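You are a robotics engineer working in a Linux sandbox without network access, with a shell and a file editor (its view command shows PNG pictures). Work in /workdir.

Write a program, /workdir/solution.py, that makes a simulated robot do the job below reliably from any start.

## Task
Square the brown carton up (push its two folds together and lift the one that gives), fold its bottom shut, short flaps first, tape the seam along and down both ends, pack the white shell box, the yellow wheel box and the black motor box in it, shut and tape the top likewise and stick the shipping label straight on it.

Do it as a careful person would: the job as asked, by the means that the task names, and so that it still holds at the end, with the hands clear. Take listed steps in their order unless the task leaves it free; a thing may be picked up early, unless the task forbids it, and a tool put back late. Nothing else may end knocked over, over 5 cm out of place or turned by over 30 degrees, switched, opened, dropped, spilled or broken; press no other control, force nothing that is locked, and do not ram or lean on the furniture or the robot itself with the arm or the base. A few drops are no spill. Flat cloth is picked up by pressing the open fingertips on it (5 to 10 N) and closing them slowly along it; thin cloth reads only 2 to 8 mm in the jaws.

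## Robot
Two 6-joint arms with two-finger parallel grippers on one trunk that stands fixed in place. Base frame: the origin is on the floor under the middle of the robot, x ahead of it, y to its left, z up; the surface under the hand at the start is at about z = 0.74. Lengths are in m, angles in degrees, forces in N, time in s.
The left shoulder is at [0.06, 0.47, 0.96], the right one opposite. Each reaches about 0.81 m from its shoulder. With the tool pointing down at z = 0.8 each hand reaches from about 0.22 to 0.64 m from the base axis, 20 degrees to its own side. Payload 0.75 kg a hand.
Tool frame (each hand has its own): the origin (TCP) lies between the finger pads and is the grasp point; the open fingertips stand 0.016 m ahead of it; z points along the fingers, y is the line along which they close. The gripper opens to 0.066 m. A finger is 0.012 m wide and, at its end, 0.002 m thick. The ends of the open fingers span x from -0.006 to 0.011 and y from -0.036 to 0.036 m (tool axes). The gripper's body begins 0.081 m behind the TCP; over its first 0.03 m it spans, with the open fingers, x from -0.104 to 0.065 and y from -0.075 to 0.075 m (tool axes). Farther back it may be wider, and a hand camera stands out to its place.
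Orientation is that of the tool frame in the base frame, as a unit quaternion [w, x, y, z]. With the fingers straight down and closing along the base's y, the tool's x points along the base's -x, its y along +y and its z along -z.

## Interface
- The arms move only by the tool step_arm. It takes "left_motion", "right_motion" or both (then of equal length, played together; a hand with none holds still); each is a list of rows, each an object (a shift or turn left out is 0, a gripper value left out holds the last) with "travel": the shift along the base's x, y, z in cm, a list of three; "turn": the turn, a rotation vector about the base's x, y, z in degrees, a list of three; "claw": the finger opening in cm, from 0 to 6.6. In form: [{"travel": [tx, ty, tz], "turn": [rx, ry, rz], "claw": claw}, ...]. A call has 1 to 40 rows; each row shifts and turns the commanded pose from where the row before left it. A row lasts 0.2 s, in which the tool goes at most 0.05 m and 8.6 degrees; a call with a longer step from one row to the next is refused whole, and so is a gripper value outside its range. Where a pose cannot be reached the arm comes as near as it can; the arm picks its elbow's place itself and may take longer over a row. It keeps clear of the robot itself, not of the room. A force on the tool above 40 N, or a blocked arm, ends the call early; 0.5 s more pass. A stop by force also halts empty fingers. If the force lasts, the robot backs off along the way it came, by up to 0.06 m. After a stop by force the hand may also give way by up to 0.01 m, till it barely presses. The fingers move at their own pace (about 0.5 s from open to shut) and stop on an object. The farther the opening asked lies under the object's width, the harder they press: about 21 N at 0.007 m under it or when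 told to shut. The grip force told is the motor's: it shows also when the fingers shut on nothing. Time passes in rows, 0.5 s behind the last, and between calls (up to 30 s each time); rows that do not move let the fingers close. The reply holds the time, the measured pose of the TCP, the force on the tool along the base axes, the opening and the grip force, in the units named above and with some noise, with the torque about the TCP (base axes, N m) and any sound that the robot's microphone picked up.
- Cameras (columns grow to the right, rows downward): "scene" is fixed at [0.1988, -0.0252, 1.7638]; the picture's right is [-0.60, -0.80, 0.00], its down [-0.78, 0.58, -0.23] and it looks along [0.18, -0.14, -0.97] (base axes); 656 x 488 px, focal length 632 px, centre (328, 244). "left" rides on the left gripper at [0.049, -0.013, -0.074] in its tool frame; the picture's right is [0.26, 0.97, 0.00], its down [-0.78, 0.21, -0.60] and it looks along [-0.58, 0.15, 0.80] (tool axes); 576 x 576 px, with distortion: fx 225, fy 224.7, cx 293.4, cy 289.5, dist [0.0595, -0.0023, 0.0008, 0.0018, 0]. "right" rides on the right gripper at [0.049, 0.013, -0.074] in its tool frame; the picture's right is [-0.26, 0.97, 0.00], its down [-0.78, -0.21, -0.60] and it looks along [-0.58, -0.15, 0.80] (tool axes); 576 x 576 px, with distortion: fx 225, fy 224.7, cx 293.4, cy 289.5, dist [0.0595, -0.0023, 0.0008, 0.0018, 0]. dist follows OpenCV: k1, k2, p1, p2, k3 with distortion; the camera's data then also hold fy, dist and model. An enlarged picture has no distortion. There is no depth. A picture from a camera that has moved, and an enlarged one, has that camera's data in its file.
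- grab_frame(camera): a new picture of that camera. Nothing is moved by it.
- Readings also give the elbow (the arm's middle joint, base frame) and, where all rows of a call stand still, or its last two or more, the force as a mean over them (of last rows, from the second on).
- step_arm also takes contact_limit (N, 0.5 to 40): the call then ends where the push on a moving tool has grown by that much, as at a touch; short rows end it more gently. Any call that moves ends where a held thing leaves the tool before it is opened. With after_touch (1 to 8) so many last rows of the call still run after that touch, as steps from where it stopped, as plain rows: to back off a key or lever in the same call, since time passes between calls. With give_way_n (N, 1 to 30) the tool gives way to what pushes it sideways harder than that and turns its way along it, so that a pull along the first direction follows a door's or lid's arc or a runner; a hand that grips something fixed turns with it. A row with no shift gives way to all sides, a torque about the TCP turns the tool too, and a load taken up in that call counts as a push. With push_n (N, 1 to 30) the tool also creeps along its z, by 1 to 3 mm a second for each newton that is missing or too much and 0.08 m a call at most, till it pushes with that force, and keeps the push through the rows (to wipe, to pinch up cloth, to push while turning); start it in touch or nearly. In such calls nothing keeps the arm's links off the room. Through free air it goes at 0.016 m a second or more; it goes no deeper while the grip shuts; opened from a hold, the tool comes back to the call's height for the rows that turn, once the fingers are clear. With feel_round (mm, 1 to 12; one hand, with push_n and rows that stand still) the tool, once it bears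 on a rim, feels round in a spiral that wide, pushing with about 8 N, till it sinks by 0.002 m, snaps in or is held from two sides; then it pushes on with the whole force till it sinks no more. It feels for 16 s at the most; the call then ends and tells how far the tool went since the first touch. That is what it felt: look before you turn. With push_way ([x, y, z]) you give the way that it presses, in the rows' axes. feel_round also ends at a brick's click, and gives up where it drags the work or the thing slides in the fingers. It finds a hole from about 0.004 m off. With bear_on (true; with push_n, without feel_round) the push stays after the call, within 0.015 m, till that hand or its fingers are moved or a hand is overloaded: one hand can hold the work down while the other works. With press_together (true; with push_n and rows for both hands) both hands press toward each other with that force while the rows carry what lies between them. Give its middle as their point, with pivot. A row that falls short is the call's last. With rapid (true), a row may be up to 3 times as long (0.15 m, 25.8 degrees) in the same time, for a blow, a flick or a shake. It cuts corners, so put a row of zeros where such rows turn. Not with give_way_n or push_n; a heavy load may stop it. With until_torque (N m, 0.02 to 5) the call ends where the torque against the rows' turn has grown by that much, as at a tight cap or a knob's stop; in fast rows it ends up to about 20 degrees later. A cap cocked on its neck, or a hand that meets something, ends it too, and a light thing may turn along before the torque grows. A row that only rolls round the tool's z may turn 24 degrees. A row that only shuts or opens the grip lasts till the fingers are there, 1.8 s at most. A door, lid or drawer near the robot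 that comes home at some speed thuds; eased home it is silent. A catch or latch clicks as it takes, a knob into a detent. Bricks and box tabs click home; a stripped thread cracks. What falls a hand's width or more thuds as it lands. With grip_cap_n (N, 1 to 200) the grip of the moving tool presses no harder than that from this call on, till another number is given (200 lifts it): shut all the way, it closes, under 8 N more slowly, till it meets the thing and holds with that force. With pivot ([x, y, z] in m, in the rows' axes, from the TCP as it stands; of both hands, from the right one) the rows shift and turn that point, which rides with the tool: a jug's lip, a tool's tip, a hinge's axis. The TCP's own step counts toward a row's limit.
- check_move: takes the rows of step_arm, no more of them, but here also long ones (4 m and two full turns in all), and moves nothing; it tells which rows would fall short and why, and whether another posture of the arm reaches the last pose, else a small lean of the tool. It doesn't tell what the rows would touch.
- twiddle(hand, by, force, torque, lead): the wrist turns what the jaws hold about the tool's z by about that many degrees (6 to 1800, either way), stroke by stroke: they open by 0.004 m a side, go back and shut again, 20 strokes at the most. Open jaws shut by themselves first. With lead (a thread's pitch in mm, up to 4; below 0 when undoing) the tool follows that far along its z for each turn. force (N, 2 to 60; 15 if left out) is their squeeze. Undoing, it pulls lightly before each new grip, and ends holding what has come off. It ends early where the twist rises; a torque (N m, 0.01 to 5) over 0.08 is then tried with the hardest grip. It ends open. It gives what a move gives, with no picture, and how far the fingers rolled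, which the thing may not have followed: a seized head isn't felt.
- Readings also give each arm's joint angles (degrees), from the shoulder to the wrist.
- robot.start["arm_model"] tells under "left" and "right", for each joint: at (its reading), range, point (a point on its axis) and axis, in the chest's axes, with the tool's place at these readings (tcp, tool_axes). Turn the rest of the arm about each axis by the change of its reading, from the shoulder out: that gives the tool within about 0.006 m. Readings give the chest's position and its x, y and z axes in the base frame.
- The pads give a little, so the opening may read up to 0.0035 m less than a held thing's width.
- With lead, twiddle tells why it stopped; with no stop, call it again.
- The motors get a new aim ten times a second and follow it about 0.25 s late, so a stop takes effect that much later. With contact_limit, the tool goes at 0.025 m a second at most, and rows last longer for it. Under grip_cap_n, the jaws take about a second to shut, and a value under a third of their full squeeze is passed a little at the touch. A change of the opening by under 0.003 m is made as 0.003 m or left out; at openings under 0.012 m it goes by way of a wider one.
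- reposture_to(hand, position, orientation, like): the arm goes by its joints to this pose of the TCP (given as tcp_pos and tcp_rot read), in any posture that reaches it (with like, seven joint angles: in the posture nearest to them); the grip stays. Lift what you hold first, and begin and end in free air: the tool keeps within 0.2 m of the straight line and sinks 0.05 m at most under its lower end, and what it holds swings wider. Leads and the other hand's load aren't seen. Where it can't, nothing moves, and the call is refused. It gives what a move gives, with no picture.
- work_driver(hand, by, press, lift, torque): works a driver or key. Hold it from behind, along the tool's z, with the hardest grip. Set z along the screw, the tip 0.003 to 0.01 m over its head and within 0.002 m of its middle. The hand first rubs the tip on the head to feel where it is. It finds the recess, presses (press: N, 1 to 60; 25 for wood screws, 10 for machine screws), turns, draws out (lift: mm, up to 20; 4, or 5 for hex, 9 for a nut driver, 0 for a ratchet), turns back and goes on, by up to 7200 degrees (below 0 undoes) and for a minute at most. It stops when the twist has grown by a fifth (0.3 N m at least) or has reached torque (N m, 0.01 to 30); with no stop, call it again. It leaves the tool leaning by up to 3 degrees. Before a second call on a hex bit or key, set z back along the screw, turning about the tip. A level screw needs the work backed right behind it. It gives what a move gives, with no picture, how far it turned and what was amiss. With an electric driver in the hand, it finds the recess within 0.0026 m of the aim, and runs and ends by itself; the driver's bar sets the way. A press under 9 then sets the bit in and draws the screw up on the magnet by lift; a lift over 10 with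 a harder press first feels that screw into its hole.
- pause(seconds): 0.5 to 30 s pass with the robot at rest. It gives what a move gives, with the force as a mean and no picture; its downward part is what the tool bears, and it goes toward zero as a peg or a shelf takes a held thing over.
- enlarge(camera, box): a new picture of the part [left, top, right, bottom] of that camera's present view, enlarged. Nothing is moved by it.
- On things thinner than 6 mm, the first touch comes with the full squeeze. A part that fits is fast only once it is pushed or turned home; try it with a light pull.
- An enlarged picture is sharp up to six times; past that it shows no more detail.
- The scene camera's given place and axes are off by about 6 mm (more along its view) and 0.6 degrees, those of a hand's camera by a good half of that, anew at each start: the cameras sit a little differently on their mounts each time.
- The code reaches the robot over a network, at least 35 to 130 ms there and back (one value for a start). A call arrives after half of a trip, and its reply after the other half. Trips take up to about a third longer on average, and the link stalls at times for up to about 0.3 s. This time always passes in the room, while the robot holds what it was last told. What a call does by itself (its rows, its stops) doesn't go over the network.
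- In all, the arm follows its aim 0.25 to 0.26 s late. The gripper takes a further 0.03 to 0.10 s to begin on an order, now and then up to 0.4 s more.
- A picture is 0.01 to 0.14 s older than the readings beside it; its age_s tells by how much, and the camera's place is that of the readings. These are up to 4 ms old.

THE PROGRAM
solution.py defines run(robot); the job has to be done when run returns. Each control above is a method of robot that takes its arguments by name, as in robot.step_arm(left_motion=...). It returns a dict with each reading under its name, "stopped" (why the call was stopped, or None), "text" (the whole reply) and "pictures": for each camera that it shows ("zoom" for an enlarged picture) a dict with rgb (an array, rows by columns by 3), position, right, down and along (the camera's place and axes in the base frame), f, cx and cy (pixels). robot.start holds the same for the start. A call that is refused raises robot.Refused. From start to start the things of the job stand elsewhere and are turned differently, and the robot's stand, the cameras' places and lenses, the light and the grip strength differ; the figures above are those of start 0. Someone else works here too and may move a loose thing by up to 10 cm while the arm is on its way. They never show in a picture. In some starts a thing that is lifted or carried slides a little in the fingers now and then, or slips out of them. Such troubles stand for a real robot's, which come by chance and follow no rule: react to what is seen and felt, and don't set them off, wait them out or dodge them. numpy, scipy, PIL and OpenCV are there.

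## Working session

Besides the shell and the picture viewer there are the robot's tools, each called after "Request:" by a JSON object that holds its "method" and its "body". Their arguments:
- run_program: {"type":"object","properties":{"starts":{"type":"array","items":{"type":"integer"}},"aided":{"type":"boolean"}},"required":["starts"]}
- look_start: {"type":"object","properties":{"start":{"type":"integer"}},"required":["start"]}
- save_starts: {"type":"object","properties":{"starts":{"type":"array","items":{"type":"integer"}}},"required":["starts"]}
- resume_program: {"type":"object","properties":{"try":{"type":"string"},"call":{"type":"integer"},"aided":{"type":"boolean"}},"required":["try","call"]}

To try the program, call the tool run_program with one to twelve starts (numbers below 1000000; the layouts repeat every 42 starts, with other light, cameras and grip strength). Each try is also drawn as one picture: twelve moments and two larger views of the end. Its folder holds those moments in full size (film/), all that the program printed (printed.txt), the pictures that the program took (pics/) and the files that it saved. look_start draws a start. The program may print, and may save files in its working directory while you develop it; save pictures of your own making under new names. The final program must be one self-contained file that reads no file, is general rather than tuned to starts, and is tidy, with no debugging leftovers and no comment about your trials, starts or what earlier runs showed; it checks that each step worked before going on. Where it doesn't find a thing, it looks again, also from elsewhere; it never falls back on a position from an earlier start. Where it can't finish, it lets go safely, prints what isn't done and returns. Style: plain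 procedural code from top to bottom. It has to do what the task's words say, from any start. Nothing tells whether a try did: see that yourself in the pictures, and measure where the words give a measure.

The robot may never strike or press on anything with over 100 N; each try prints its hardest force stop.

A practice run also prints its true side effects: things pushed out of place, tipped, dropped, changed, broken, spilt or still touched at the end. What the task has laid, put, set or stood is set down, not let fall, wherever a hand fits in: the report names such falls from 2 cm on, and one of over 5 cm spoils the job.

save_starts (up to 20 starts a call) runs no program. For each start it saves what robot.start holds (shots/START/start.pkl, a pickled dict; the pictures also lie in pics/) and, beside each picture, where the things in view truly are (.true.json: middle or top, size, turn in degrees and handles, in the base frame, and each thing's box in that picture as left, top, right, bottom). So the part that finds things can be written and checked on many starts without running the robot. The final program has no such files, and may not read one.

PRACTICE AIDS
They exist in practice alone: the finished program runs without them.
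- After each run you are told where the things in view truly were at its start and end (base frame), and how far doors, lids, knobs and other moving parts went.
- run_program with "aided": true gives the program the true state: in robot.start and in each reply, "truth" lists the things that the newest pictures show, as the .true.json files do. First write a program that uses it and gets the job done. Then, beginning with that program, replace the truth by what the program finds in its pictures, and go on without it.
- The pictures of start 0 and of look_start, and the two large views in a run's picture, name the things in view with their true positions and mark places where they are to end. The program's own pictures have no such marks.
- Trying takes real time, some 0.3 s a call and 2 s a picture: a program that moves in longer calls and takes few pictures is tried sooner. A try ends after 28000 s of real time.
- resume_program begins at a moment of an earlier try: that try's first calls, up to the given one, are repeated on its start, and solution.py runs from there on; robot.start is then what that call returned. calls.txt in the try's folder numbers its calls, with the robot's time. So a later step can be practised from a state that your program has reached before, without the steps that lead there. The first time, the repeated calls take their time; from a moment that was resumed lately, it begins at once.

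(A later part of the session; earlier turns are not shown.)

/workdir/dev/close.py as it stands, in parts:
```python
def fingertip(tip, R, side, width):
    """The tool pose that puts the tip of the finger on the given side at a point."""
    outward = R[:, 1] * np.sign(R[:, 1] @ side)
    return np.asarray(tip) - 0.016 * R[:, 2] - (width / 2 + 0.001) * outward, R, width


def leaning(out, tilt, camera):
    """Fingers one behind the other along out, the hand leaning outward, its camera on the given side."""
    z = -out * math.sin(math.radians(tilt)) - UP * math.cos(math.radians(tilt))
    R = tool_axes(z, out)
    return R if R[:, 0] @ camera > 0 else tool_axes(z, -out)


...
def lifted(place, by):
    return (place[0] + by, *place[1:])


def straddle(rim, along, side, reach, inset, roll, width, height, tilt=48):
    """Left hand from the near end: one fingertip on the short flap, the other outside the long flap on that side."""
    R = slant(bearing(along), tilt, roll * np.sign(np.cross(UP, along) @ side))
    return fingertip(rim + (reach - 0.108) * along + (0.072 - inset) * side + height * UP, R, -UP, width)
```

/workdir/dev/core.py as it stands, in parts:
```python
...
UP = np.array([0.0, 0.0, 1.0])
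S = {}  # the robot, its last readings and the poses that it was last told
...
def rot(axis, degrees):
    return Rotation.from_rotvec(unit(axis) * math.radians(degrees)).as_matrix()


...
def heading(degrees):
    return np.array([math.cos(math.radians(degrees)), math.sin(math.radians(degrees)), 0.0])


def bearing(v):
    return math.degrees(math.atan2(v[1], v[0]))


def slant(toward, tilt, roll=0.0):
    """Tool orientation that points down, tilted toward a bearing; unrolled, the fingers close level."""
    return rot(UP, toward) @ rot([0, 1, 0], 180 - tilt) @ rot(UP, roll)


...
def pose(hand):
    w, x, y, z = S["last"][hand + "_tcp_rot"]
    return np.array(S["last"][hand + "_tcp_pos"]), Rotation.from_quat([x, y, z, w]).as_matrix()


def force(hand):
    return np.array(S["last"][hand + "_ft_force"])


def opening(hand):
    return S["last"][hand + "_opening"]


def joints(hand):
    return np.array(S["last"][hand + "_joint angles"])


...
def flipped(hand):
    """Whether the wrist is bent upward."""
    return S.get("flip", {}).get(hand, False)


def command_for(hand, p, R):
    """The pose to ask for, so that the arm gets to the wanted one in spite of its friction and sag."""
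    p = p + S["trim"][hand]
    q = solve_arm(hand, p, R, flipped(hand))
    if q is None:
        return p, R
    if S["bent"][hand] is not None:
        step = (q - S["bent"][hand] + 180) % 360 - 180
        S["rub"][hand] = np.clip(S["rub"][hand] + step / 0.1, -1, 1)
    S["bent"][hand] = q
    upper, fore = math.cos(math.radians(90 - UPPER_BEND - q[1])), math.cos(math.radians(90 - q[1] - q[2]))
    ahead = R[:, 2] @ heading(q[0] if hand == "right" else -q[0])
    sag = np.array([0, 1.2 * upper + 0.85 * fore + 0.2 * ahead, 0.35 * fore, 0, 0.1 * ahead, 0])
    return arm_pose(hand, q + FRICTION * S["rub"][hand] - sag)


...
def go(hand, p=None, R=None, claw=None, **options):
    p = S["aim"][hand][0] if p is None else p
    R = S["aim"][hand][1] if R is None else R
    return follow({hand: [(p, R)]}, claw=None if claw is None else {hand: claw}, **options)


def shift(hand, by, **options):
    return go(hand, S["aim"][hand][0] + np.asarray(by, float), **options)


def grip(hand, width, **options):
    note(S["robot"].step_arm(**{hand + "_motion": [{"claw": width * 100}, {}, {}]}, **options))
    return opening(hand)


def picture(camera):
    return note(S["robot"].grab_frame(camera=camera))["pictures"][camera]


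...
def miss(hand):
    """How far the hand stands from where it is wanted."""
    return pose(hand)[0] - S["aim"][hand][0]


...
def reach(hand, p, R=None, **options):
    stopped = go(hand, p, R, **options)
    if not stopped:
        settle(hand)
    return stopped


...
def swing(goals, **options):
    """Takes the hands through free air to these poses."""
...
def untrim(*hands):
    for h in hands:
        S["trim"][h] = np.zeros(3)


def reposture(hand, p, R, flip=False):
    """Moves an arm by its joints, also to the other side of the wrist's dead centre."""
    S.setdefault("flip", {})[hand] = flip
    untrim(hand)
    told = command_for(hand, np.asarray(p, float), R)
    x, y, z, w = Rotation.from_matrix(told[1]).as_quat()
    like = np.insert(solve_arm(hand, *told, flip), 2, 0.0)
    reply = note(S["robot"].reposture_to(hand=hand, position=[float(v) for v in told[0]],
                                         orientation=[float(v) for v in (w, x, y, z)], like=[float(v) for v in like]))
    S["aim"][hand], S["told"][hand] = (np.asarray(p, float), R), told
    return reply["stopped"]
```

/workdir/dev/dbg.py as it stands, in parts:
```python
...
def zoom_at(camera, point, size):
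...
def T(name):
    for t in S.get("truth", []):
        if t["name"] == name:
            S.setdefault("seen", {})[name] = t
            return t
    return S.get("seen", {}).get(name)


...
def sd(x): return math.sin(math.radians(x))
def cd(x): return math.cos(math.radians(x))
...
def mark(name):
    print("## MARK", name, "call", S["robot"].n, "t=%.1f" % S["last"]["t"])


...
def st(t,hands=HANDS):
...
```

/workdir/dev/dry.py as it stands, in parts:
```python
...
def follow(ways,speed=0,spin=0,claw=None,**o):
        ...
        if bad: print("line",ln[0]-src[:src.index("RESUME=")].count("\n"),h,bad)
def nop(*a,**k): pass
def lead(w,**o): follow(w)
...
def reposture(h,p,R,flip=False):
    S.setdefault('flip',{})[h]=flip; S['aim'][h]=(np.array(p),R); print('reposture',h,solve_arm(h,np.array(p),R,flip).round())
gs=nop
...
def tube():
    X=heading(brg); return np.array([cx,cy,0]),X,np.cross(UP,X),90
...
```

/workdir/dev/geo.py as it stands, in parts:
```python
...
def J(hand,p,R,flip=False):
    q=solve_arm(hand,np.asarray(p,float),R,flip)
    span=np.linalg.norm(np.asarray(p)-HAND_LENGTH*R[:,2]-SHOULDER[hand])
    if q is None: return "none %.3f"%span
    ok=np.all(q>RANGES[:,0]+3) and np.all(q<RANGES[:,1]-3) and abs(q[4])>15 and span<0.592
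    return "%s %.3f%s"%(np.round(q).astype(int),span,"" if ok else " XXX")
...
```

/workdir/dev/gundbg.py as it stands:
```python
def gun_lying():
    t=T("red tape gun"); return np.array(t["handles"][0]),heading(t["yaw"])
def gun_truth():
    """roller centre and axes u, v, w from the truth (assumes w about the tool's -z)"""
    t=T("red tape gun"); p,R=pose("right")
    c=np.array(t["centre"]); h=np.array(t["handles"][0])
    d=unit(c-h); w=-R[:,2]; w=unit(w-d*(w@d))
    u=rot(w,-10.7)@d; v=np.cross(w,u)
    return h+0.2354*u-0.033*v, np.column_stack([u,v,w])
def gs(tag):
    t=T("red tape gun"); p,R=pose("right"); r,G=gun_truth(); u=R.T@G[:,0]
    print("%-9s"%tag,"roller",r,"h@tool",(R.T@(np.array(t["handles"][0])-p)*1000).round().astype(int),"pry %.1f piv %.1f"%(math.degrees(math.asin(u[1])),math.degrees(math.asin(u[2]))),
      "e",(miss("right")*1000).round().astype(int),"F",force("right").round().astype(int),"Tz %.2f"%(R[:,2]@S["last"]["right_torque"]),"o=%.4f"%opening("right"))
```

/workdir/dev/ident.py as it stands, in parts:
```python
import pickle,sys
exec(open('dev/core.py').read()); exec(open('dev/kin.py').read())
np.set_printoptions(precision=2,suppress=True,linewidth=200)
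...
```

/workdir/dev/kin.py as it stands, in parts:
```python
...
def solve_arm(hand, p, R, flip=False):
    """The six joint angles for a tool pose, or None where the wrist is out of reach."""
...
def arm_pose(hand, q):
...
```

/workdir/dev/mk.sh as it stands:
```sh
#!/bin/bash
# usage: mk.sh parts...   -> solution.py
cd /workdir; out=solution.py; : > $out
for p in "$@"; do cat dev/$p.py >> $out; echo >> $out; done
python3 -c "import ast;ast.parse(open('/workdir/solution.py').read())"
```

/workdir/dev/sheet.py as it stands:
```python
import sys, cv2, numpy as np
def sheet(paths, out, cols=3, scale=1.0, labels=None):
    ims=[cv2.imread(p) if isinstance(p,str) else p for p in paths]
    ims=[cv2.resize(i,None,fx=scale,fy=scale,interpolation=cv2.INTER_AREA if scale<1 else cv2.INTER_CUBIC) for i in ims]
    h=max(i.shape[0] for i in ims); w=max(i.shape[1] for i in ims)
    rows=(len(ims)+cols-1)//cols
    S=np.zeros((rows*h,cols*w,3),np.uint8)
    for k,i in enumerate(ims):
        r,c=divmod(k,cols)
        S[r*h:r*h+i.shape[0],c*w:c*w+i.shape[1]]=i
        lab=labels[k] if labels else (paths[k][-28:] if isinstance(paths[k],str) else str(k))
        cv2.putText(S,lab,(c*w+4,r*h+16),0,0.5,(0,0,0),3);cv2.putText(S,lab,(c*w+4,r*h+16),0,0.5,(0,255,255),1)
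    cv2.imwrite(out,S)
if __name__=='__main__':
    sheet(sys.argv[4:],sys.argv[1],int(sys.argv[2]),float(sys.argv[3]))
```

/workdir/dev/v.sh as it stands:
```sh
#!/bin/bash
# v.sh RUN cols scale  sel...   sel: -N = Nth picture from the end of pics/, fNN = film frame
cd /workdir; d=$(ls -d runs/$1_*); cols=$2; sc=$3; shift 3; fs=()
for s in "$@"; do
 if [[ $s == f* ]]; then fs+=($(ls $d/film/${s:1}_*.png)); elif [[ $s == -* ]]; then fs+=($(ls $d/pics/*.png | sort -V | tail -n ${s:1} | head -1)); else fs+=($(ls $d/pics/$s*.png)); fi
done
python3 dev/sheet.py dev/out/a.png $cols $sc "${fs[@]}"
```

```bash
cd /workdir; head -5 runs/043_start31/printed.txt | cut -c1-220; ls runs/043_start31/pics/*.png | tr '\n' ' '; dev/v.sh 043 2 1 -4 -2
```

```text
restored 041 call 119
  !! call 121 right hand out of reach, approached as far as the arm can: row 10 (row 10: joint 5 at its end (1 is at the shoulder); short by 0.008 m and 1.0 degrees)
out       l e=[-13 -10   2] F=[0 7 2] r e=[0 0 0] F=[-12  -3  -4] | c=0.325,-0.178,0.866 y=-38 t=90 lw=91 lb=87 rb=85 fb=23 bb=38
ready     l e=[-12 -11   3] F=[1 6 1] r e=[3 1 2] F=[-5 -8  1] | c=0.321,-0.178,0.866 y=-39 t=90 lw=90 lb=86 rb=86 fb=42 bb=36
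long 30   l e=[-11 -10   2] F=[0 6 2] r e=[ 1 -1  3] F=[-6 -9  3] | c=0.322,-0.176,0.866 y=-39 t=90 lw=90 lb=87 rb=87 fb=52 bb=36
runs/043_start31/pics/158_right.png runs/043_start31/pics/159_scene.png runs/043_start31/pics/185_scene.png runs/043_start31/pics/195_scene.png runs/043_start31/pics/196_right.png runs/043_start31/pics/199_scene.png 
```

View /workdir/dev/out/a.png

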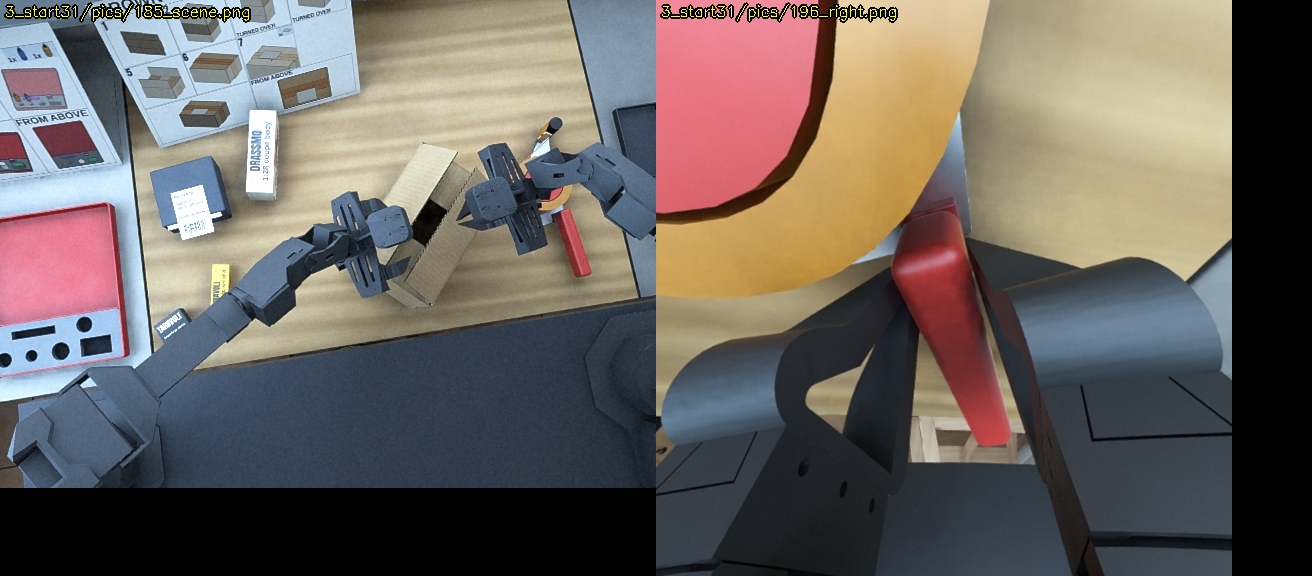

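```bash
cd /workdir; cat > dev/x.py <<'EOF'
RESUME=119
def body():
    picture("scene")
    sg={"left":1,"right":-1}; xs={"left":-0.03,"right":0.0}; W={"left":0.066,"right":0.004}
    def pos(h,al,gap=0.0,r=0.052):
        o=sg[h]*Y; tip=rim+xs[h]*X+0.072*o+0.003*UP+r*(UP*cd(al)-o*sd(al))+(gap+0.002)*(o*cd(al)+UP*sd(al))
        return fingertip(tip,R[h],o,W[h])
    m,X,Y,th=tube(); rim=m+0.917*UP
    for h in ("right","left"):
        untrim(h); p=straddle(rim,sg[h]*X,sg[h]*Y,0.034,0.05,68,0.066,0.007,tilt=50)
        if h=="right":
            S["trim"]["left"]=S["trim"]["left"]*[0.2,0.2,1]-0.004*UP
            follow({"right":[p],"left":[S["aim"]["left"]]})
        follow({h:[p,lifted(p,-0.055*sg[h]*X+0.03*UP),straddle(rim,sg[h]*X,sg[h]*Y,-0.02,0.05,68,0.066,0.1,tilt=25)]},speed=0.1); picture("scene"); st("out")
        m,X,Y,th=tube(); rim=m+0.917*UP; brg=bearing(X); R={"left":slant(brg-50,42),"right":slant(brg+130,38)}
        swing({h:lifted(pos(h,20,0.025),0.05*UP)}); follow({h:[pos(h,20,0.02),pos(h,20,0.005)]}); st("ready")
        for al in (30,45,60,75,90):
            lead({h:[pos(h,al)]},speed=0.06,gain=0.6); st("long %d"%al)
        S["trim"][h]=np.array([0,0,-0.015 if h=="right" else -0.04]); follow({h:[pos(h,90)]}); st("press")
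    untrim("right"); shift("right",0.07*UP-0.04*Y); picture("scene"); st("held"); mark("held")
    h,u=np.array([0.389,-0.399,0.769])-0.094*heading(7)-0.018*heading(97),heading(7); g=h+0.048*u; g[2]=0.763
    RG=leaning(np.cross(UP,u),0,u); RG=rot(UP,12)@RG
    swing({"right":(g+0.2*UP,RG,0.05)}); reach("right",g+0.06*UP); go("right",g,speed=0.08); grip("right",0.0); picture("scene"); gs("grip"); mark("gripped")
    shift("right",0.03*UP,speed=0.05); go("right",[0.36,-0.45,1.06],speed=0.12); gs("lift"); mark("lifted")
    go("right",[0.42,-0.40,1.08],rot(UP,80)@RG); gs("yaw")
    go("right",[0.46,-0.38,1.1],rot(UP,160)@RG); gs("yaw")
    m,X,Y,th=tube(); rim=m+0.917*UP
    reposture("right",[0.50,-0.32,1.12],slant(25,90),True); picture("scene"); gs("hang"); print(joints("right")); mark("hang")
EOF
dev/mk.sh core kin close dbg gundbg x; python3 dev/dry.py 0.389 -0.103 -34
```

```text
reposture right [ 14. -10. 129. -21. -31.  19.]Traceback (most recent call last):
  File "/workdir/dev/dry.py", line 33, in <module>
    body()
    ~~~~^^
  File "<string>", line 550, in body
  File "<string>", line 73, in joints
KeyError: 'last'
```

Request:
{"method": "resume_program", "body": {"try": "041_start31", "call": 119, "aided": true}}

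```text
start 31: the program crashed; ended at 232 s after 40 calls; force stops 0; side effects: parcel back bottom is still touched; parcel front bottom is still touched; parcel gun is still touched; picture: runs/044_start31/film.png
truly, at the start (base frame, m): brown carton middle [0.342, -0.055, 0.742], turned -103.0 degrees; white shell box middle [0.509, 0.133, 0.774], turned -6.0 degrees; brown carton inside top [0.299, -0.045, 0.818], turned -103.0 degrees; yellow wheel box middle [0.314, 0.252, 0.755], turned -10.0 degrees; black motor box middle [0.267, 0.345, 0.758], turned -62.0 degrees; shipping label middle [0.466, 0.273, 0.815], turned -83.0 degrees; brown carton left wall middle [0.35, -0.02, 0.748], turned to 2.0 degrees (shut 90.0, open 0.0); brown carton left top flap middle [0.433, -0.039, 0.748], turned to 0.0 degrees (shut 90.0, open 0.0); brown carton front top flap middle [0.429, -0.074, 0.742], turned to 0.0 degrees (shut 90.0, open 0.0); brown carton left bottom flap middle [0.267, -0.002, 0.748], turned to 0.0 degrees (shut 90.0, open 0.0); brown carton front bottom flap middle [0.256, -0.035, 0.742], turned to 0.0 degrees (shut 90.0, open 0.0); brown carton back wall middle [0.31, -0.201, 0.751], turned to 178.0 degrees (shut 90.0, open 0.0); brown carton back top flap middle [0.396, -0.22, 0.751], turned to 0.0 degrees (shut 90.0, open 0.0); brown carton back bottom flap middle [0.223, -0.182, 0.751], turned to 0.0 degrees (shut 90.0, open 0.0); label feeder middle [0.504, 0.278, 0.777], turned -83.0 degrees; red tape gun middle [0.389, -0.399, 0.769], turned 7.0 degrees
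truly, at the end (base frame, m): brown carton middle [0.345, -0.166, 0.866], turned -37.0 degrees; white shell box middle [0.565, 0.133, 0.774], turned -10.0 degrees; brown carton inside top [0.391, -0.104, 0.911], turned -37.0 degrees; yellow wheel box middle [0.314, 0.252, 0.755], turned -10.0 degrees; black motor box middle [0.267, 0.345, 0.758], turned -62.0 degrees; shipping label middle [0.466, 0.273, 0.815], turned -83.0 degrees; brown carton left bottom flap middle [0.332, -0.06, 0.913], turned to 90.0 degrees (shut 90.0, open 0.0); brown carton back bottom flap middle [0.415, -0.074, 0.917], turned to 90.3 degrees (shut 90.0, open 0.0); red tape gun middle [0.414, -0.393, 1.11], turned 178.0 degrees; brown carton front bottom flap middle [0.368, -0.135, 0.917], turned to 90.3 degrees (shut 90.0, open 0.0); brown carton left wall middle [0.302, -0.037, 0.866], turned to 89.6 degrees (shut 90.0, open 0.0); brown carton back wall middle [0.438, -0.043, 0.866], turned to 90.4 degrees (shut 90.0, open 0.0); brown carton right bottom flap middle [0.45, -0.148, 0.913], turned to 90.0 degrees (shut 90.0, open 0.0); brown carton left top flap middle [0.301, -0.037, 0.781], turned to -1.2 degrees (shut 90.0, open 0.0); brown carton back top flap middle [0.438, -0.043, 0.778], turned to 0.5 degrees (shut 90.0, open 0.0); brown carton right wall middle [0.481, -0.171, 0.866], turned to 89.6 degrees (shut 90.0, open 0.0)
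truly, parts that move: brown carton left wall turns from 90 (shut) to 0 (open) degrees: 2 at the start, 2 to 90.8 on the way, 89.6 at the end; brown carton left top flap turns from 90 (shut) to 0 (open) degrees: 0 at the start, -1.2 to 0 on the way, -1.2 at the end; brown carton front top flap turns from 90 (shut) to 0 (open) degrees: 0 at the start, -7.1 to 1.3 on the way, 0.6 at the end; brown carton left bottom flap turns from 90 (shut) to 0 (open) degrees: 0 at the start, 0 to 90.6 on the way, 90 at the end; brown carton front bottom flap turns from 90 (shut) to 0 (open) degrees: 0 at the start, 0 to 90.3 on the way, 90.3 at the end; brown carton back wall turns from 90 (shut) to 0 (open) degrees: 178 at the start, 89.2 to 178 on the way, 90.4 at the end; brown carton back top flap turns from 90 (shut) to 0 (open) degrees: 0 at the start, -0.1 to 8.3 on the way, 0.5 at the end; brown carton back bottom flap turns from 90 (shut) to 0 (open) degrees: 0 at the start, 0 to 90.3 on the way, 90.3 at the end
[ 7  5 10] F=[ 0 -5 24] | c=0.351,-0.158,0.866 y=-37 t=90 lw=90 lb=90 rb=90 fb=90 bb=53
long 75   l e=[-2 -3  5] F=[ 4 -3  8] r e=[ 7  5 10] F=[ 0 -4 24] | c=0.351,-0.157,0.866 y=-37 t=90 lw=90 lb=90 rb=90 fb=90 bb=70
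long 90   l e=[-2 -3  0] F=[ 2 -3  8] r e=[ 7  5 10] F=[ 1 -5 24] | c=0.351,-0.157,0.866 y=-37 t=90 lw=90 lb=90 rb=90 fb=90 bb=89
press     l e=[ 5 -6 -2] F=[ 2 -2 18] r e=[ 7  5 10] F=[-1 -3 23] | c=0.351,-0.157,0.866 y=-37 t=90 lw=90 lb=90 rb=90 fb=90 bb=90
held      l e=[ 7 -7 -1] F=[ 2 -1 21] r e=[ 0 -2 -1] F=[ 5  4 -1] | c=0.345,-0.166,0.866 y=-37 t=90 lw=90 lb=90 rb=90 fb=90 bb=90
## MARK held call 146 t=206.7
grip      roller [ 0.533 -0.376  0.769] h@tool [-46   3  -9] pry -3.7 piv -0.1 e [ 0  4 -3] F [ 3 -1 10] Tz -0.02 o=0.0221
## MARK gripped call 154 t=222.2
lift      roller [ 0.551 -0.421  1.054] h@tool [-47   4 -11] pry -0.1 piv 2.3 e [ 1  2 -5] F [ 1  0 -7] Tz 0.02 o=0.0221
## MARK lifted call 156 t=226.4
yaw       roller [ 0.429 -0.21   1.074] h@tool [-49   1 -12] pry 0.5 piv 3.3 e [ 1  1 -4] F [-7 -2 -8] Tz 0.00 o=0.0221
yaw       roller [ 0.274 -0.338  1.115] h@tool [-47  -1  -8] pry 0.5 piv -2.7 e [ 1  4 -2] F [-8 -2 -9] Tz 0.01 o=0.0221
## END call 158
Traceback (most recent call last):
  File "solution.py", line 470, in run
    body()
    ~~~~^^
  File "solution.py", line 550, in body
    reposture("right",[0.50,-0.32,1.12],slant(25,90),True); picture("scene"); gs("hang"); print(joints("right")); mark("hang")
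    ~~~~~~~~~^^^^^^^^^^^^^^^^^^^^^^^^^^^^^^^^^^^^^^^^^^^^^
  File "solution.py", line 269, in reposture
    reply = note(S["robot"].reposture_to(hand=hand, position=[float(v) for v in told[0]],
                 ~~~~~~~~~~~~~~~~~~~~~~~^^^^^^^^^^^^^^^^^^^^^^^^^^^^^^^^^^^^^^^^^^^^^^^^^
  File "solution.py", line 432, in call
    r = f(**kw)
Refused: it found no way there; nothing moved
```

```bash
cd /workdir
cat >> dev/gundbg.py <<'EOF'
GRIP=np.array([0.1884,-0.033,0.009])   # roller in the tool frame is (u, ., w)
def gunpose(rim,X,x,h,phi,y=0.0):
    Y=np.cross(UP,X); u=-(sd(phi)*X+cd(phi)*UP); v=np.cross(-Y,u)
    return rim+x*X+h*UP+y*Y-0.1884*u+0.033*v+0.009*Y,np.column_stack([u,np.cross(Y,u),Y])
def gl(tag):
    t=T("red tape gun"); p,R=pose("right"); r,G=gun_truth(); u=R.T@G[:,0]
    m,X,Y,th=tube(); L=np.column_stack([X,Y,UP]); d=(r-m-S.get("rimz",0.917)*UP)@L
    print("%-8s"%tag,"roll",(d*1000).round().astype(int),"phi %.0f"%math.degrees(math.atan2(-G[:,0]@X,-G[:,0]@UP)),"pry %.1f piv %.1f"%(math.degrees(math.asin(u[1])),math.degrees(math.asin(u[2]))),
      "e",(miss("right")@L*1000).round().astype(int),"F",(force("right")@L).round().astype(int),"Tz %.2f"%(R[:,2]@S["last"]["right_torque"]),"o=%.1f"%(1000*opening("right")),"m=%.3f,%.3f %.0f"%(m[0],m[1],bearing(X)))
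EOF
cat > dev/x.py <<'EOF'
RESUME=158
def body():
    picture("scene")
    q=np.array([10,-5,115,0,16,0.]); swing({"right":arm_pose("right",q)}); gs("pre")
    q[4]=-16; reposture("right",*arm_pose("right",q),True); gs("crossed"); print(joints("right"))
    m,X,Y,th=tube(); rim=m+0.917*UP
    swing({"right":gunpose(rim,X,0.17,0.03,20,-0.1)}); gl("near")
    swing({"right":gunpose(rim,X,0.16,-0.055,50)}); picture("scene"); gl("ready"); mark("ready")
    zoom_at("scene",rim+0.14*X,0.3); picture("right"); picture("left")
EOF
dev/mk.sh core kin close dbg gundbg x; sed -i 's/^gs=nop/gs=gl=joints=nop/' dev/dry.py; python3 dev/dry.py 0.391 -0.104 -37
```

```text
reposture right [ 10.  -5. 115.   0. -16.  -0.]
None
```

Request:
{"method": "resume_program", "body": {"try": "044_start31", "call": 158, "aided": true}}

```text
start 31: the program crashed; ended at 239 s after 3 calls; force stops 0; side effects: parcel back bottom is still touched; parcel front bottom is still touched; parcel gun is still touched; picture: runs/045_start31/film.png
truly, at the start (base frame, m): brown carton middle [0.342, -0.055, 0.742], turned -103.0 degrees; white shell box middle [0.509, 0.133, 0.774], turned -6.0 degrees; brown carton inside top [0.299, -0.045, 0.818], turned -103.0 degrees; yellow wheel box middle [0.314, 0.252, 0.755], turned -10.0 degrees; black motor box middle [0.267, 0.345, 0.758], turned -62.0 degrees; shipping label middle [0.466, 0.273, 0.815], turned -83.0 degrees; brown carton left wall middle [0.35, -0.02, 0.748], turned to 2.0 degrees (shut 90.0, open 0.0); brown carton left top flap middle [0.433, -0.039, 0.748], turned to 0.0 degrees (shut 90.0, open 0.0); brown carton front top flap middle [0.429, -0.074, 0.742], turned to 0.0 degrees (shut 90.0, open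 0.0); brown carton left bottom flap middle [0.267, -0.002, 0.748], turned to 0.0 degrees (shut 90.0, open 0.0); brown carton front bottom flap middle [0.256, -0.035, 0.742], turned to 0.0 degrees (shut 90.0, open 0.0); brown carton back wall middle [0.31, -0.201, 0.751], turned to 178.0 degrees (shut 90.0, open 0.0); brown carton back top flap middle [0.396, -0.22, 0.751], turned to 0.0 degrees (shut 90.0, open 0.0); brown carton back bottom flap middle [0.223, -0.182, 0.751], turned to 0.0 degrees (shut 90.0, open 0.0); label feeder middle [0.504, 0.278, 0.777], turned -83.0 degrees; red tape gun middle [0.389, -0.399, 0.769], turned 7.0 degrees
truly, at the end (base frame, m): brown carton middle [0.345, -0.166, 0.866], turned -37.0 degrees; white shell box middle [0.565, 0.133, 0.774], turned -10.0 degrees; brown carton inside top [0.391, -0.104, 0.911], turned -37.0 degrees; yellow wheel box middle [0.314, 0.252, 0.755], turned -10.0 degrees; black motor box middle [0.267, 0.345, 0.758], turned -62.0 degrees; shipping label middle [0.466, 0.273, 0.815], turned -83.0 degrees; brown carton left bottom flap middle [0.332, -0.06, 0.913], turned to 90.0 degrees (shut 90.0, open 0.0); brown carton back bottom flap middle [0.415, -0.074, 0.917], turned to 90.3 degrees (shut 90.0, open 0.0); red tape gun middle [0.524, -0.354, 1.088], turned 19.0 degrees; brown carton front bottom flap middle [0.368, -0.135, 0.917], turned to 90.3 degrees (shut 90.0, open 0.0); brown carton left wall middle [0.302, -0.037, 0.866], turned to 89.6 degrees (shut 90.0, open 0.0); brown carton back wall middle [0.438, -0.043, 0.866], turned to 90.4 degrees (shut 90.0, open 0.0); brown carton right bottom flap middle [0.45, -0.148, 0.913], turned to 90.0 degrees (shut 90.0, open 0.0); brown carton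 left top flap middle [0.301, -0.037, 0.781], turned to -1.1 degrees (shut 90.0, open 0.0); brown carton back top flap middle [0.438, -0.043, 0.778], turned to 0.5 degrees (shut 90.0, open 0.0); brown carton right wall middle [0.481, -0.171, 0.866], turned to 89.6 degrees (shut 90.0, open 0.0)
truly, parts that move: brown carton left wall turns from 90 (shut) to 0 (open) degrees: 2 at the start, 2 to 90.8 on the way, 89.6 at the end; brown carton left top flap turns from 90 (shut) to 0 (open) degrees: 0 at the start, -1.2 to 0 on the way, -1.1 at the end; brown carton front top flap turns from 90 (shut) to 0 (open) degrees: 0 at the start, -7.1 to 1.3 on the way, 0.6 at the end; brown carton left bottom flap turns from 90 (shut) to 0 (open) degrees: 0 at the start, 0 to 90.6 on the way, 90 at the end; brown carton front bottom flap turns from 90 (shut) to 0 (open) degrees: 0 at the start, 0 to 90.3 on the way, 90.3 at the end; brown carton back wall turns from 90 (shut) to 0 (open) degrees: 178 at the start, 89.2 to 178 on the way, 90.4 at the end; brown carton back top flap turns from 90 (shut) to 0 (open) degrees: 0 at the start, -0.1 to 8.3 on the way, 0.5 at the end; brown carton back bottom flap turns from 90 (shut) to 0 (open) degrees: 0 at the start, 0 to 90.3 on the way, 90.3 at the end
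restored 044 call 158
  !! call 160 right hand out of reach, approached as far as the arm can: row 27 (row 27: joint 6 at its end (1 is at the shoulder); short by 0.001 m and 5.0 degrees)
pre       roller [ 0.664 -0.361  1.143] h@tool [-46   2  -8] pry -2.1 piv 2.0 e [0 0 0] F [ 9  1 -1] Tz -0.08 o=0.0218
## END call 160
Traceback (most recent call last):
  File "solution.py", line 470, in run
    body()
    ~~~~^^
  File "solution.py", line 536, in body
    q[4]=-16; reposture("right",*arm_pose("right",q),True); gs("crossed"); print(joints("right"))
              ~~~~~~~~~^^^^^^^^^^^^^^^^^^^^^^^^^^^^^^^^^^^
  File "solution.py", line 269, in reposture
    reply = note(S["robot"].reposture_to(hand=hand, position=[float(v) for v in told[0]],
                 ~~~~~~~~~~~~~~~~~~~~~~~^^^^^^^^^^^^^^^^^^^^^^^^^^^^^^^^^^^^^^^^^^^^^^^^^
  File "solution.py", line 432, in call
    r = f(**kw)
Refused: it found no way there; nothing moved
```

```bash
cd /workdir; grep -h "right_joint" runs/044_start31/texts.txt | tail -8; grep -h "right_joint\|right_tcp_rot" runs/045_start31/texts.txt | tail -4; cat > dev/t.py <<'EOF'
from geo import *
u=heading(7); RG=rot(UP,12)@leaning(np.cross(UP,u),0,u)
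for p,a in (([.345,-.42,.763],0),([.36,-.45,1.06],0),([.42,-.4,1.08],80),([.46,-.38,1.1],160)): print(J('right',p,rot(UP,a)@RG))
EOF
cd dev; python3 t.py
```

```text
right_joint angles: [9.6, 6.8, 0.0, 132.6, -0.2, 40.3, 170.6]
right_joint angles: [9.7, 6.9, 0.0, 132.8, -0.2, 40.2, 170.8]
right_joint angles: [10.3, 18.2, 0.0, 134.0, -0.2, 27.8, 171.4]
right_joint angles: [10.4, 18.5, 0.0, 134.1, -0.4, 27.4, 171.7]
right_joint angles: [10.1, 13.2, 0.0, 133.4, -0.3, 34.2, 171.1]
right_joint angles: [4.2, -10.4, 0.0, 102.6, -0.1, 88.4, 164.9]
right_joint angles: [11.3, 2.0, 0.0, 84.5, -0.3, 93.8, 92.4]
right_joint angles: [13.2, 11.0, 0.0, 68.5, -0.1, 100.2, 14.2]
right_tcp_rot: [-0.019, 0.969, 0.135, 0.206]
right_joint angles: [10.9, -0.3, 0.0, 92.6, 1.0, 63.7, 174.8]
[ 10  18 134   0  28 171] 0.289
[  4 -11 102   0  89 165] 0.425
[11  2 84  0 94 92] 0.487
[ 13  11  68   0 101  14] 0.532
```

```bash
cd /workdir; python3 - <<'EOF'
s=open('dev/core.py').read()
s=s.replace('''    return S.get("flip", {}).get(hand, False)''','''    return joints(hand)[5] < 0''')
s=s.replace("def command_for(hand, p, R):","def command_for(hand, p, R, flip=None):").replace("q = solve_arm(hand, p, R, flipped(hand))\n    if q is None:\n        return p, R","q = solve_arm(hand, p, R, flipped(hand) if flip is None else flip)\n    if q is None:\n        return p, R")
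s=s.replace('''    S.setdefault("flip", {})[hand] = flip\n''','').replace("told = command_for(hand, np.asarray(p, float), R)","told = command_for(hand, np.asarray(p, float), R, flip)")
open('dev/core.py','w').write(s)
s=open('dev/dry.py').read()
s=s.replace("def nop(","def flipped(h): return S.get('flip',{}).get(h,False)\ndef nop(")
open('dev/dry.py','w').write(s)
EOF
dev/mk.sh core kin close dbg gundbg x; python3 dev/dry.py 0.391 -0.104 -37
```

```text
reposture right [ 10.  -5. 115.   0. -16.  -0.]
None
```

Request:
{"method": "resume_program", "body": {"try": "044_start31", "call": 158, "aided": true}}

```text
start 31: the program ran to its end; ended at 245 s after 14 calls; force stops 0; side effects: parcel back bottom is still touched; parcel front bottom is still touched; parcel gun is still touched; picture: runs/046_start31/film.png
truly, at the start (base frame, m): brown carton middle [0.342, -0.055, 0.742], turned -103.0 degrees; white shell box middle [0.509, 0.133, 0.774], turned -6.0 degrees; brown carton inside top [0.299, -0.045, 0.818], turned -103.0 degrees; yellow wheel box middle [0.314, 0.252, 0.755], turned -10.0 degrees; black motor box middle [0.267, 0.345, 0.758], turned -62.0 degrees; shipping label middle [0.466, 0.273, 0.815], turned -83.0 degrees; brown carton left wall middle [0.35, -0.02, 0.748], turned to 2.0 degrees (shut 90.0, open 0.0); brown carton left top flap middle [0.433, -0.039, 0.748], turned to 0.0 degrees (shut 90.0, open 0.0); brown carton front top flap middle [0.429, -0.074, 0.742], turned to 0.0 degrees (shut 90.0, open 0.0); brown carton left bottom flap middle [0.267, -0.002, 0.748], turned to 0.0 degrees (shut 90.0, open 0.0); brown carton front bottom flap middle [0.256, -0.035, 0.742], turned to 0.0 degrees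 (shut 90.0, open 0.0); brown carton back wall middle [0.31, -0.201, 0.751], turned to 178.0 degrees (shut 90.0, open 0.0); brown carton back top flap middle [0.396, -0.22, 0.751], turned to 0.0 degrees (shut 90.0, open 0.0); brown carton back bottom flap middle [0.223, -0.182, 0.751], turned to 0.0 degrees (shut 90.0, open 0.0); label feeder middle [0.504, 0.278, 0.777], turned -83.0 degrees; red tape gun middle [0.389, -0.399, 0.769], turned 7.0 degrees
truly, at the end (base frame, m): brown carton middle [0.345, -0.166, 0.866], turned -37.0 degrees; white shell box middle [0.565, 0.133, 0.774], turned -10.0 degrees; brown carton inside top [0.391, -0.104, 0.911], turned -37.0 degrees; yellow wheel box middle [0.314, 0.252, 0.755], turned -10.0 degrees; black motor box middle [0.267, 0.345, 0.758], turned -62.0 degrees; shipping label middle [0.466, 0.273, 0.815], turned -83.0 degrees; brown carton left bottom flap middle [0.332, -0.06, 0.913], turned to 90.0 degrees (shut 90.0, open 0.0); brown carton back bottom flap middle [0.415, -0.074, 0.917], turned to 90.3 degrees (shut 90.0, open 0.0); red tape gun middle [0.625, -0.273, 0.9], turned 151.0 degrees; brown carton front bottom flap middle [0.368, -0.135, 0.917], turned to 90.3 degrees (shut 90.0, open 0.0); brown carton left wall middle [0.302, -0.037, 0.866], turned to 89.6 degrees (shut 90.0, open 0.0); brown carton back wall middle [0.438, -0.043, 0.866], turned to 90.4 degrees (shut 90.0, open 0.0); brown carton right bottom flap middle [0.45, -0.148, 0.913], turned to 90.0 degrees (shut 90.0, open 0.0); brown carton left top flap middle [0.301, -0.037, 0.781], turned to -1.1 degrees (shut 90.0, open 0.0); brown carton back top flap middle [0.438, -0.043, 0.778], turned to 0.5 degrees (shut 90.0, open 0.0);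 brown carton right wall middle [0.481, -0.171, 0.866], turned to 89.6 degrees (shut 90.0, open 0.0)
truly, parts that move: brown carton left wall turns from 90 (shut) to 0 (open) degrees: 2 at the start, 2 to 89.6 on the way, 89.6 at the end; brown carton left top flap turns from 90 (shut) to 0 (open) degrees: 0 at the start, -1.2 to 0 on the way, -1.1 at the end; brown carton front top flap turns from 90 (shut) to 0 (open) degrees: 0 at the start, 0 to 0 on the way, 0 at the end; brown carton left bottom flap turns from 90 (shut) to 0 (open) degrees: 0 at the start, 0 to 90 on the way, 90 at the end; brown carton front bottom flap turns from 90 (shut) to 0 (open) degrees: 0 at the start, 0 to 90.3 on the way, 90.3 at the end; brown carton back wall turns from 90 (shut) to 0 (open) degrees: 178 at the start, 90.4 to 178 on the way, 90.4 at the end; brown carton back top flap turns from 90 (shut) to 0 (open) degrees: 0 at the start, 0 to 0.5 on the way, 0.5 at the end; brown carton back bottom flap turns from 90 (shut) to 0 (open) degrees: 0 at the start, 0 to 90.3 on the way, 90.3 at the end
restored 045 call 159
pre       roller [ 0.401 -0.38   0.898] h@tool [-44  12  -4] pry -3.9 piv -1.3 e [ 0 -1  2] F [ 4  0 -7] Tz 0.12 o=0.0218
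crossed   roller [ 0.536 -0.34   0.946] h@tool [-41  24  -3] pry -3.5 piv -0.7 e [ 0  1 -7] F [ 0 -1 -1] Tz 0.09 o=0.0218
[ 10.   -4.8   0.  115.4  -1.  -15.7   1.2]
near     roll [ 168 -105   11] phi 17 pry -2.7 piv -4.5 e [ 1  0 -1] F [-4 -2 -5] Tz -0.04 o=21.8 m=0.390,-0.108 -37
ready    roll [149  -3 -77] phi 47 pry -2.1 piv -5.1 e [1 1 0] F [-6 -6 -2] Tz -0.21 o=21.6 m=0.390,-0.108 -37
## MARK ready call 168 t=244.2
## END call 172
```

```bash
cd /workdir; dev/v.sh 046 2 1 -4 -3 -2 -1
```

```text
(no output)
```

View /workdir/dev/out/a.png

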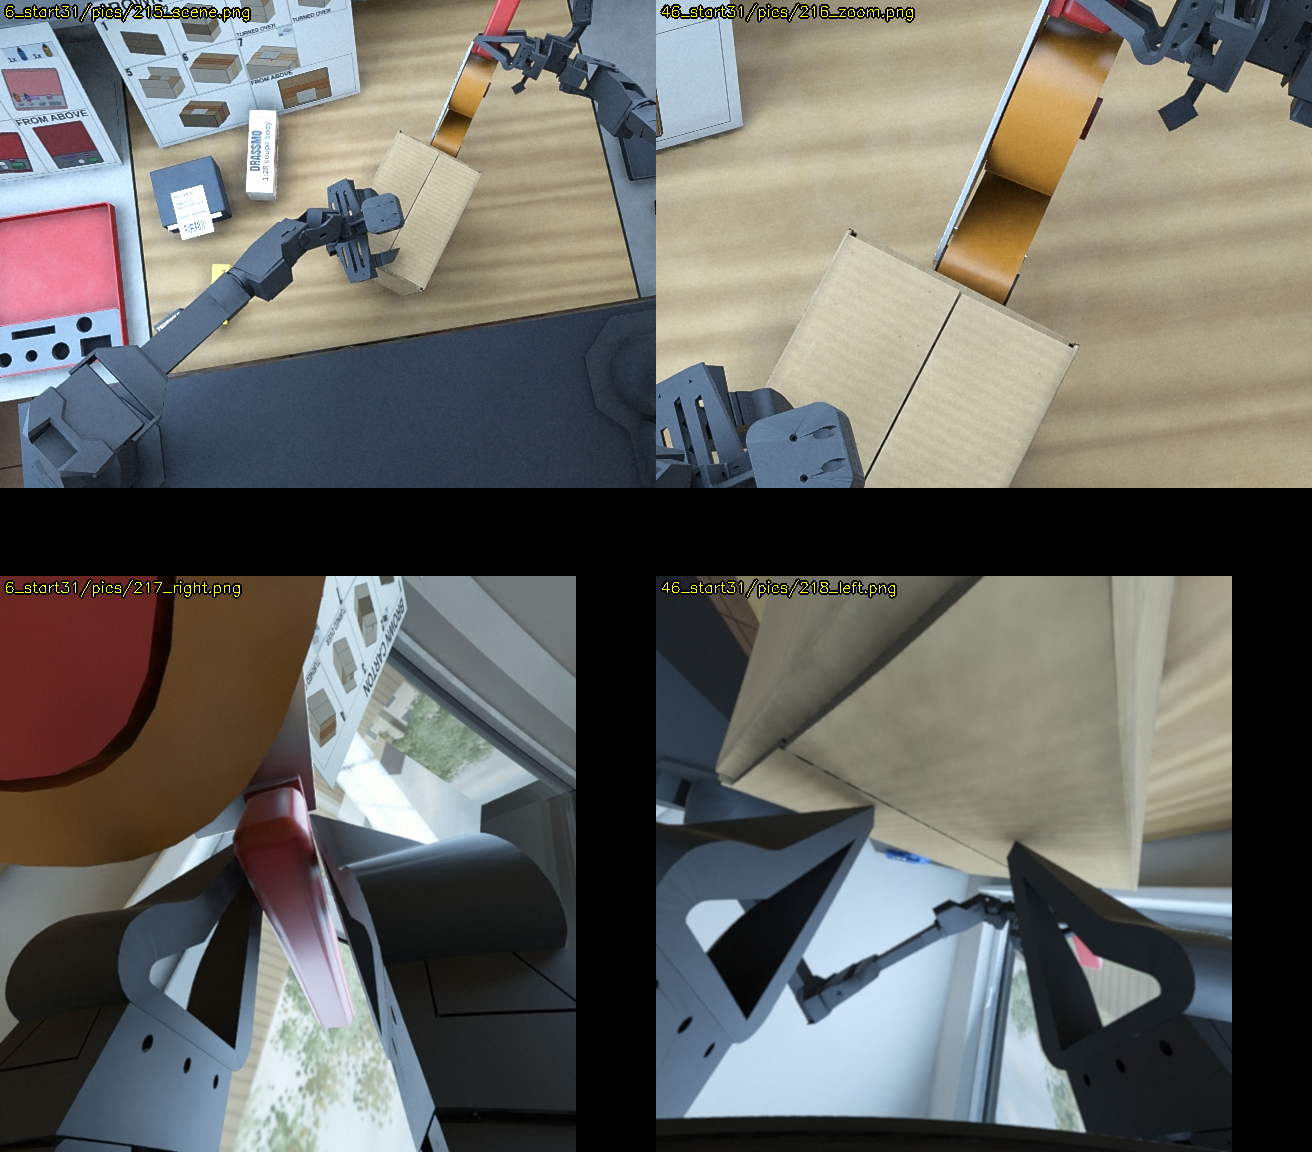

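```bash
cd /workdir
cat > dev/x.py <<'EOF'
RESUME=168
def body():
    picture("scene")
    m,X,Y,th=tube(); rim=m+0.917*UP
    off=np.zeros(3)
    def to(x,h,phi,**o):
        p,R=gunpose(rim,X,x,h,phi); return follow({"right":[(p+off,R)]},**o)
    off=rim+0.16*X-0.055*UP-gun_truth()[0]; print("off",off)
    to(0.135,-0.05,50); gl("free")
    for x in (0.122,0.114,0.106,0.098,0.09):
        to(x,-0.05,50,speed=0.05); gl("x%.0f"%(1000*x))
    print([t["name"] for t in S["truth"] if not t["name"].startswith("brown")])
    mark("pressed")
    for h in (-0.035,-0.02,-0.005):
        to(0.095,h,50,speed=0.05); gl("h%.0f"%(1000*h))
    zoom_at("scene",rim+0.12*X,0.25); print([t["name"] for t in S["truth"] if not t["name"].startswith("brown")])
    mark("up")
    for x,h,phi in ((0.10,0.005,35),(0.10,0.0,15),(0.09,-0.005,0),(0.06,-0.008,-5),(0.03,-0.008,-5)):
        to(x,h,phi,speed=0.05); gl("%.0f,%.0f"%(1000*x,1000*h))
    zoom_at("scene",rim+0.08*X,0.25); print([t["name"] for t in S["truth"] if not t["name"].startswith("brown")])
    picture("left")
EOF
dev/mk.sh core kin close dbg gundbg x
```

```text
(no output)
```

Request:
{"method": "resume_program", "body": {"try": "046_start31", "call": 168, "aided": true}}

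```text
start 31: the program ran to its end; ended at 261 s after 18 calls; force stops 0; side effects: parcel back bottom is still touched; parcel front bottom is still touched; parcel gun is still touched; picture: runs/047_start31/film.png
truly, at the start (base frame, m): brown carton middle [0.342, -0.055, 0.742], turned -103.0 degrees; white shell box middle [0.509, 0.133, 0.774], turned -6.0 degrees; brown carton inside top [0.299, -0.045, 0.818], turned -103.0 degrees; yellow wheel box middle [0.314, 0.252, 0.755], turned -10.0 degrees; black motor box middle [0.267, 0.345, 0.758], turned -62.0 degrees; shipping label middle [0.466, 0.273, 0.815], turned -83.0 degrees; brown carton left wall middle [0.35, -0.02, 0.748], turned to 2.0 degrees (shut 90.0, open 0.0); brown carton left top flap middle [0.433, -0.039, 0.748], turned to 0.0 degrees (shut 90.0, open 0.0); brown carton front top flap middle [0.429, -0.074, 0.742], turned to 0.0 degrees (shut 90.0, open 0.0); brown carton left bottom flap middle [0.267, -0.002, 0.748], turned to 0.0 degrees (shut 90.0, open 0.0); brown carton front bottom flap middle [0.256, -0.035, 0.742], turned to 0.0 degrees (shut 90.0, open 0.0); brown carton back wall middle [0.31, -0.201, 0.751], turned to 178.0 degrees (shut 90.0, open 0.0); brown carton back top flap middle [0.396, -0.22, 0.751], turned to 0.0 degrees (shut 90.0, open 0.0); brown carton back bottom flap middle [0.223, -0.182, 0.751], turned to 0.0 degrees (shut 90.0, open 0.0); label feeder middle [0.504, 0.278, 0.777], turned -83.0 degrees; red tape gun middle [0.389, -0.399, 0.769], turned 7.0 degrees
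truly, at the end (base frame, m): brown carton middle [0.345, -0.165, 0.866], turned -37.0 degrees; white shell box middle [0.565, 0.133, 0.774], turned -10.0 degrees; brown carton inside top [0.391, -0.104, 0.911], turned -37.0 degrees; yellow wheel box middle [0.314, 0.252, 0.755], turned -10.0 degrees; black motor box middle [0.267, 0.345, 0.758], turned -62.0 degrees; shipping label middle [0.466, 0.273, 0.815], turned -83.0 degrees; brown carton left bottom flap middle [0.332, -0.06, 0.913], turned to 90.0 degrees (shut 90.0, open 0.0); brown carton back bottom flap middle [0.415, -0.074, 0.917], turned to 90.3 degrees (shut 90.0, open 0.0); brown carton front bottom flap middle [0.368, -0.135, 0.917], turned to 90.3 degrees (shut 90.0, open 0.0); red tape gun middle [0.475, -0.158, 1.067], turned -36.0 degrees; brown carton left wall middle [0.302, -0.037, 0.866], turned to 89.6 degrees (shut 90.0, open 0.0); brown carton back wall middle [0.438, -0.043, 0.866], turned to 90.4 degrees (shut 90.0, open 0.0); brown carton right bottom flap middle [0.45, -0.148, 0.913], turned to 90.0 degrees (shut 90.0, open 0.0); brown carton left top flap middle [0.301, -0.037, 0.781], turned to -1.1 degrees (shut 90.0, open 0.0); brown carton back top flap middle [0.438, -0.043, 0.778], turned to 0.5 degrees (shut 90.0, open 0.0); brown carton right wall middle [0.481, -0.171, 0.866], turned to 89.6 degrees (shut 90.0, open 0.0)
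truly, parts that move: brown carton left wall turns from 90 (shut) to 0 (open) degrees: 2 at the start, 2 to 89.6 on the way, 89.6 at the end; brown carton left top flap turns from 90 (shut) to 0 (open) degrees: 0 at the start, -1.2 to 0 on the way, -1.1 at the end; brown carton front top flap turns from 90 (shut) to 0 (open) degrees: 0 at the start, 0 to 0 on the way, 0 at the end; brown carton left bottom flap turns from 90 (shut) to 0 (open) degrees: 0 at the start, 0 to 90 on the way, 90 at the end; brown carton front bottom flap turns from 90 (shut) to 0 (open) degrees: 0 at the start, 0 to 90.3 on the way, 90.3 at the end; brown carton back wall turns from 90 (shut) to 0 (open) degrees: 178 at the start, 90.4 to 178 on the way, 90.4 at the end; brown carton back top flap turns from 90 (shut) to 0 (open) degrees: 0 at the start, 0 to 0.5 on the way, 0.5 at the end; brown carton back bottom flap turns from 90 (shut) to 0 (open) degrees: 0 at the start, 0 to 90.3 on the way, 90.3 at the end
restored 046 call 172
off [ 0.01  -0.004  0.022]
free     roll [134  -2 -61] phi 47 pry -3.0 piv -4.7 e [  1   1 -13] F [ 8  5 -7] Tz -0.14 o=21.6 m=0.390,-0.108 -37
x122     roll [125  -3 -63] phi 47 pry -3.1 piv -5.1 e [  3   0 -13] F [ 8  5 -9] Tz -0.30 o=21.6 m=0.390,-0.108 -37
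x114     roll [124  -4 -64] phi 46 pry -3.4 piv -5.0 e [  9  -3 -10] F [11  5 -8] Tz -0.50 o=21.6 m=0.390,-0.108 -37
x106     roll [124  -5 -67] phi 44 pry -4.5 piv -5.0 e [13 -7 -8] F [12  4 -7] Tz -0.74 o=21.8 m=0.390,-0.108 -37
x98      roll [125  -7 -78] phi 40 pry -7.9 piv -5.6 e [14 -7 -9] F [13  4 -8] Tz -0.88 o=22.7 m=0.390,-0.108 -37
x90      roll [124  -8 -86] phi 36 pry -11.2 piv -6.2 e [14 -5 -8] F [12  5 -8] Tz -0.94 o=23.5 m=0.390,-0.108 -37
['white shell box', 'yellow wheel box', 'black motor box', 'shipping label', 'red tape gun', 'label feeder']
## MARK pressed call 175 t=249.2
h-35     roll [125 -10 -73] phi 37 pry -11.6 piv -6.8 e [ 10  -2 -11] F [ 4  0 -8] Tz -0.56 o=23.3 m=0.390,-0.108 -37
h-20     roll [125  -8 -59] phi 37 pry -11.7 piv -6.3 e [ 10  -2 -11] F [ 4  0 -9] Tz -0.53 o=23.3 m=0.390,-0.108 -37
h-5      roll [126  -8 -43] phi 37 pry -12.0 piv -6.3 e [  9  -2 -11] F [ 3  0 -8] Tz -0.48 o=23.3 m=0.390,-0.108 -37
['white shell box', 'yellow wheel box', 'black motor box', 'shipping label', 'red tape gun']
## MARK up call 179 t=252.3
100,5    roll [125   5 -20] phi 25 pry -9.8 piv -2.5 e [  4   3 -11] F [ 7  5 -7] Tz -0.11 o=22.9 m=0.390,-0.107 -37
100,0    roll [125  11 -14] phi 8 pry -7.1 piv -0.1 e [  6   4 -10] F [ 7  5 -6] Tz -0.24 o=22.1 m=0.390,-0.107 -37
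90,-5    roll [124  15 -13] phi -8 pry -6.9 piv 1.3 e [  9   5 -10] F [ 7  6 -5] Tz -0.52 o=22.1 m=0.390,-0.107 -37
  !! call 183 heard: rip
60,-8    roll [124  15 -10] phi -21 pry -13.7 piv 3.1 e [ 13   2 -10] F [10  7 -5] Tz -0.89 o=23.9 m=0.390,-0.107 -37
30,-8    roll [125  14  -2] phi -29 pry -20.0 piv 3.0 e [17  1 -9] F [10  6 -5] Tz -1.21 o=26.0 m=0.390,-0.107 -37
['white shell box', 'yellow wheel box', 'black motor box', 'shipping label', 'red tape gun']
## END call 186
```

```bash
cd /workdir; dev/v.sh 047 2 1 -3 -2; grep -n "heard" runs/047_start31/texts.txt
```

```text
290:heard: rip
```

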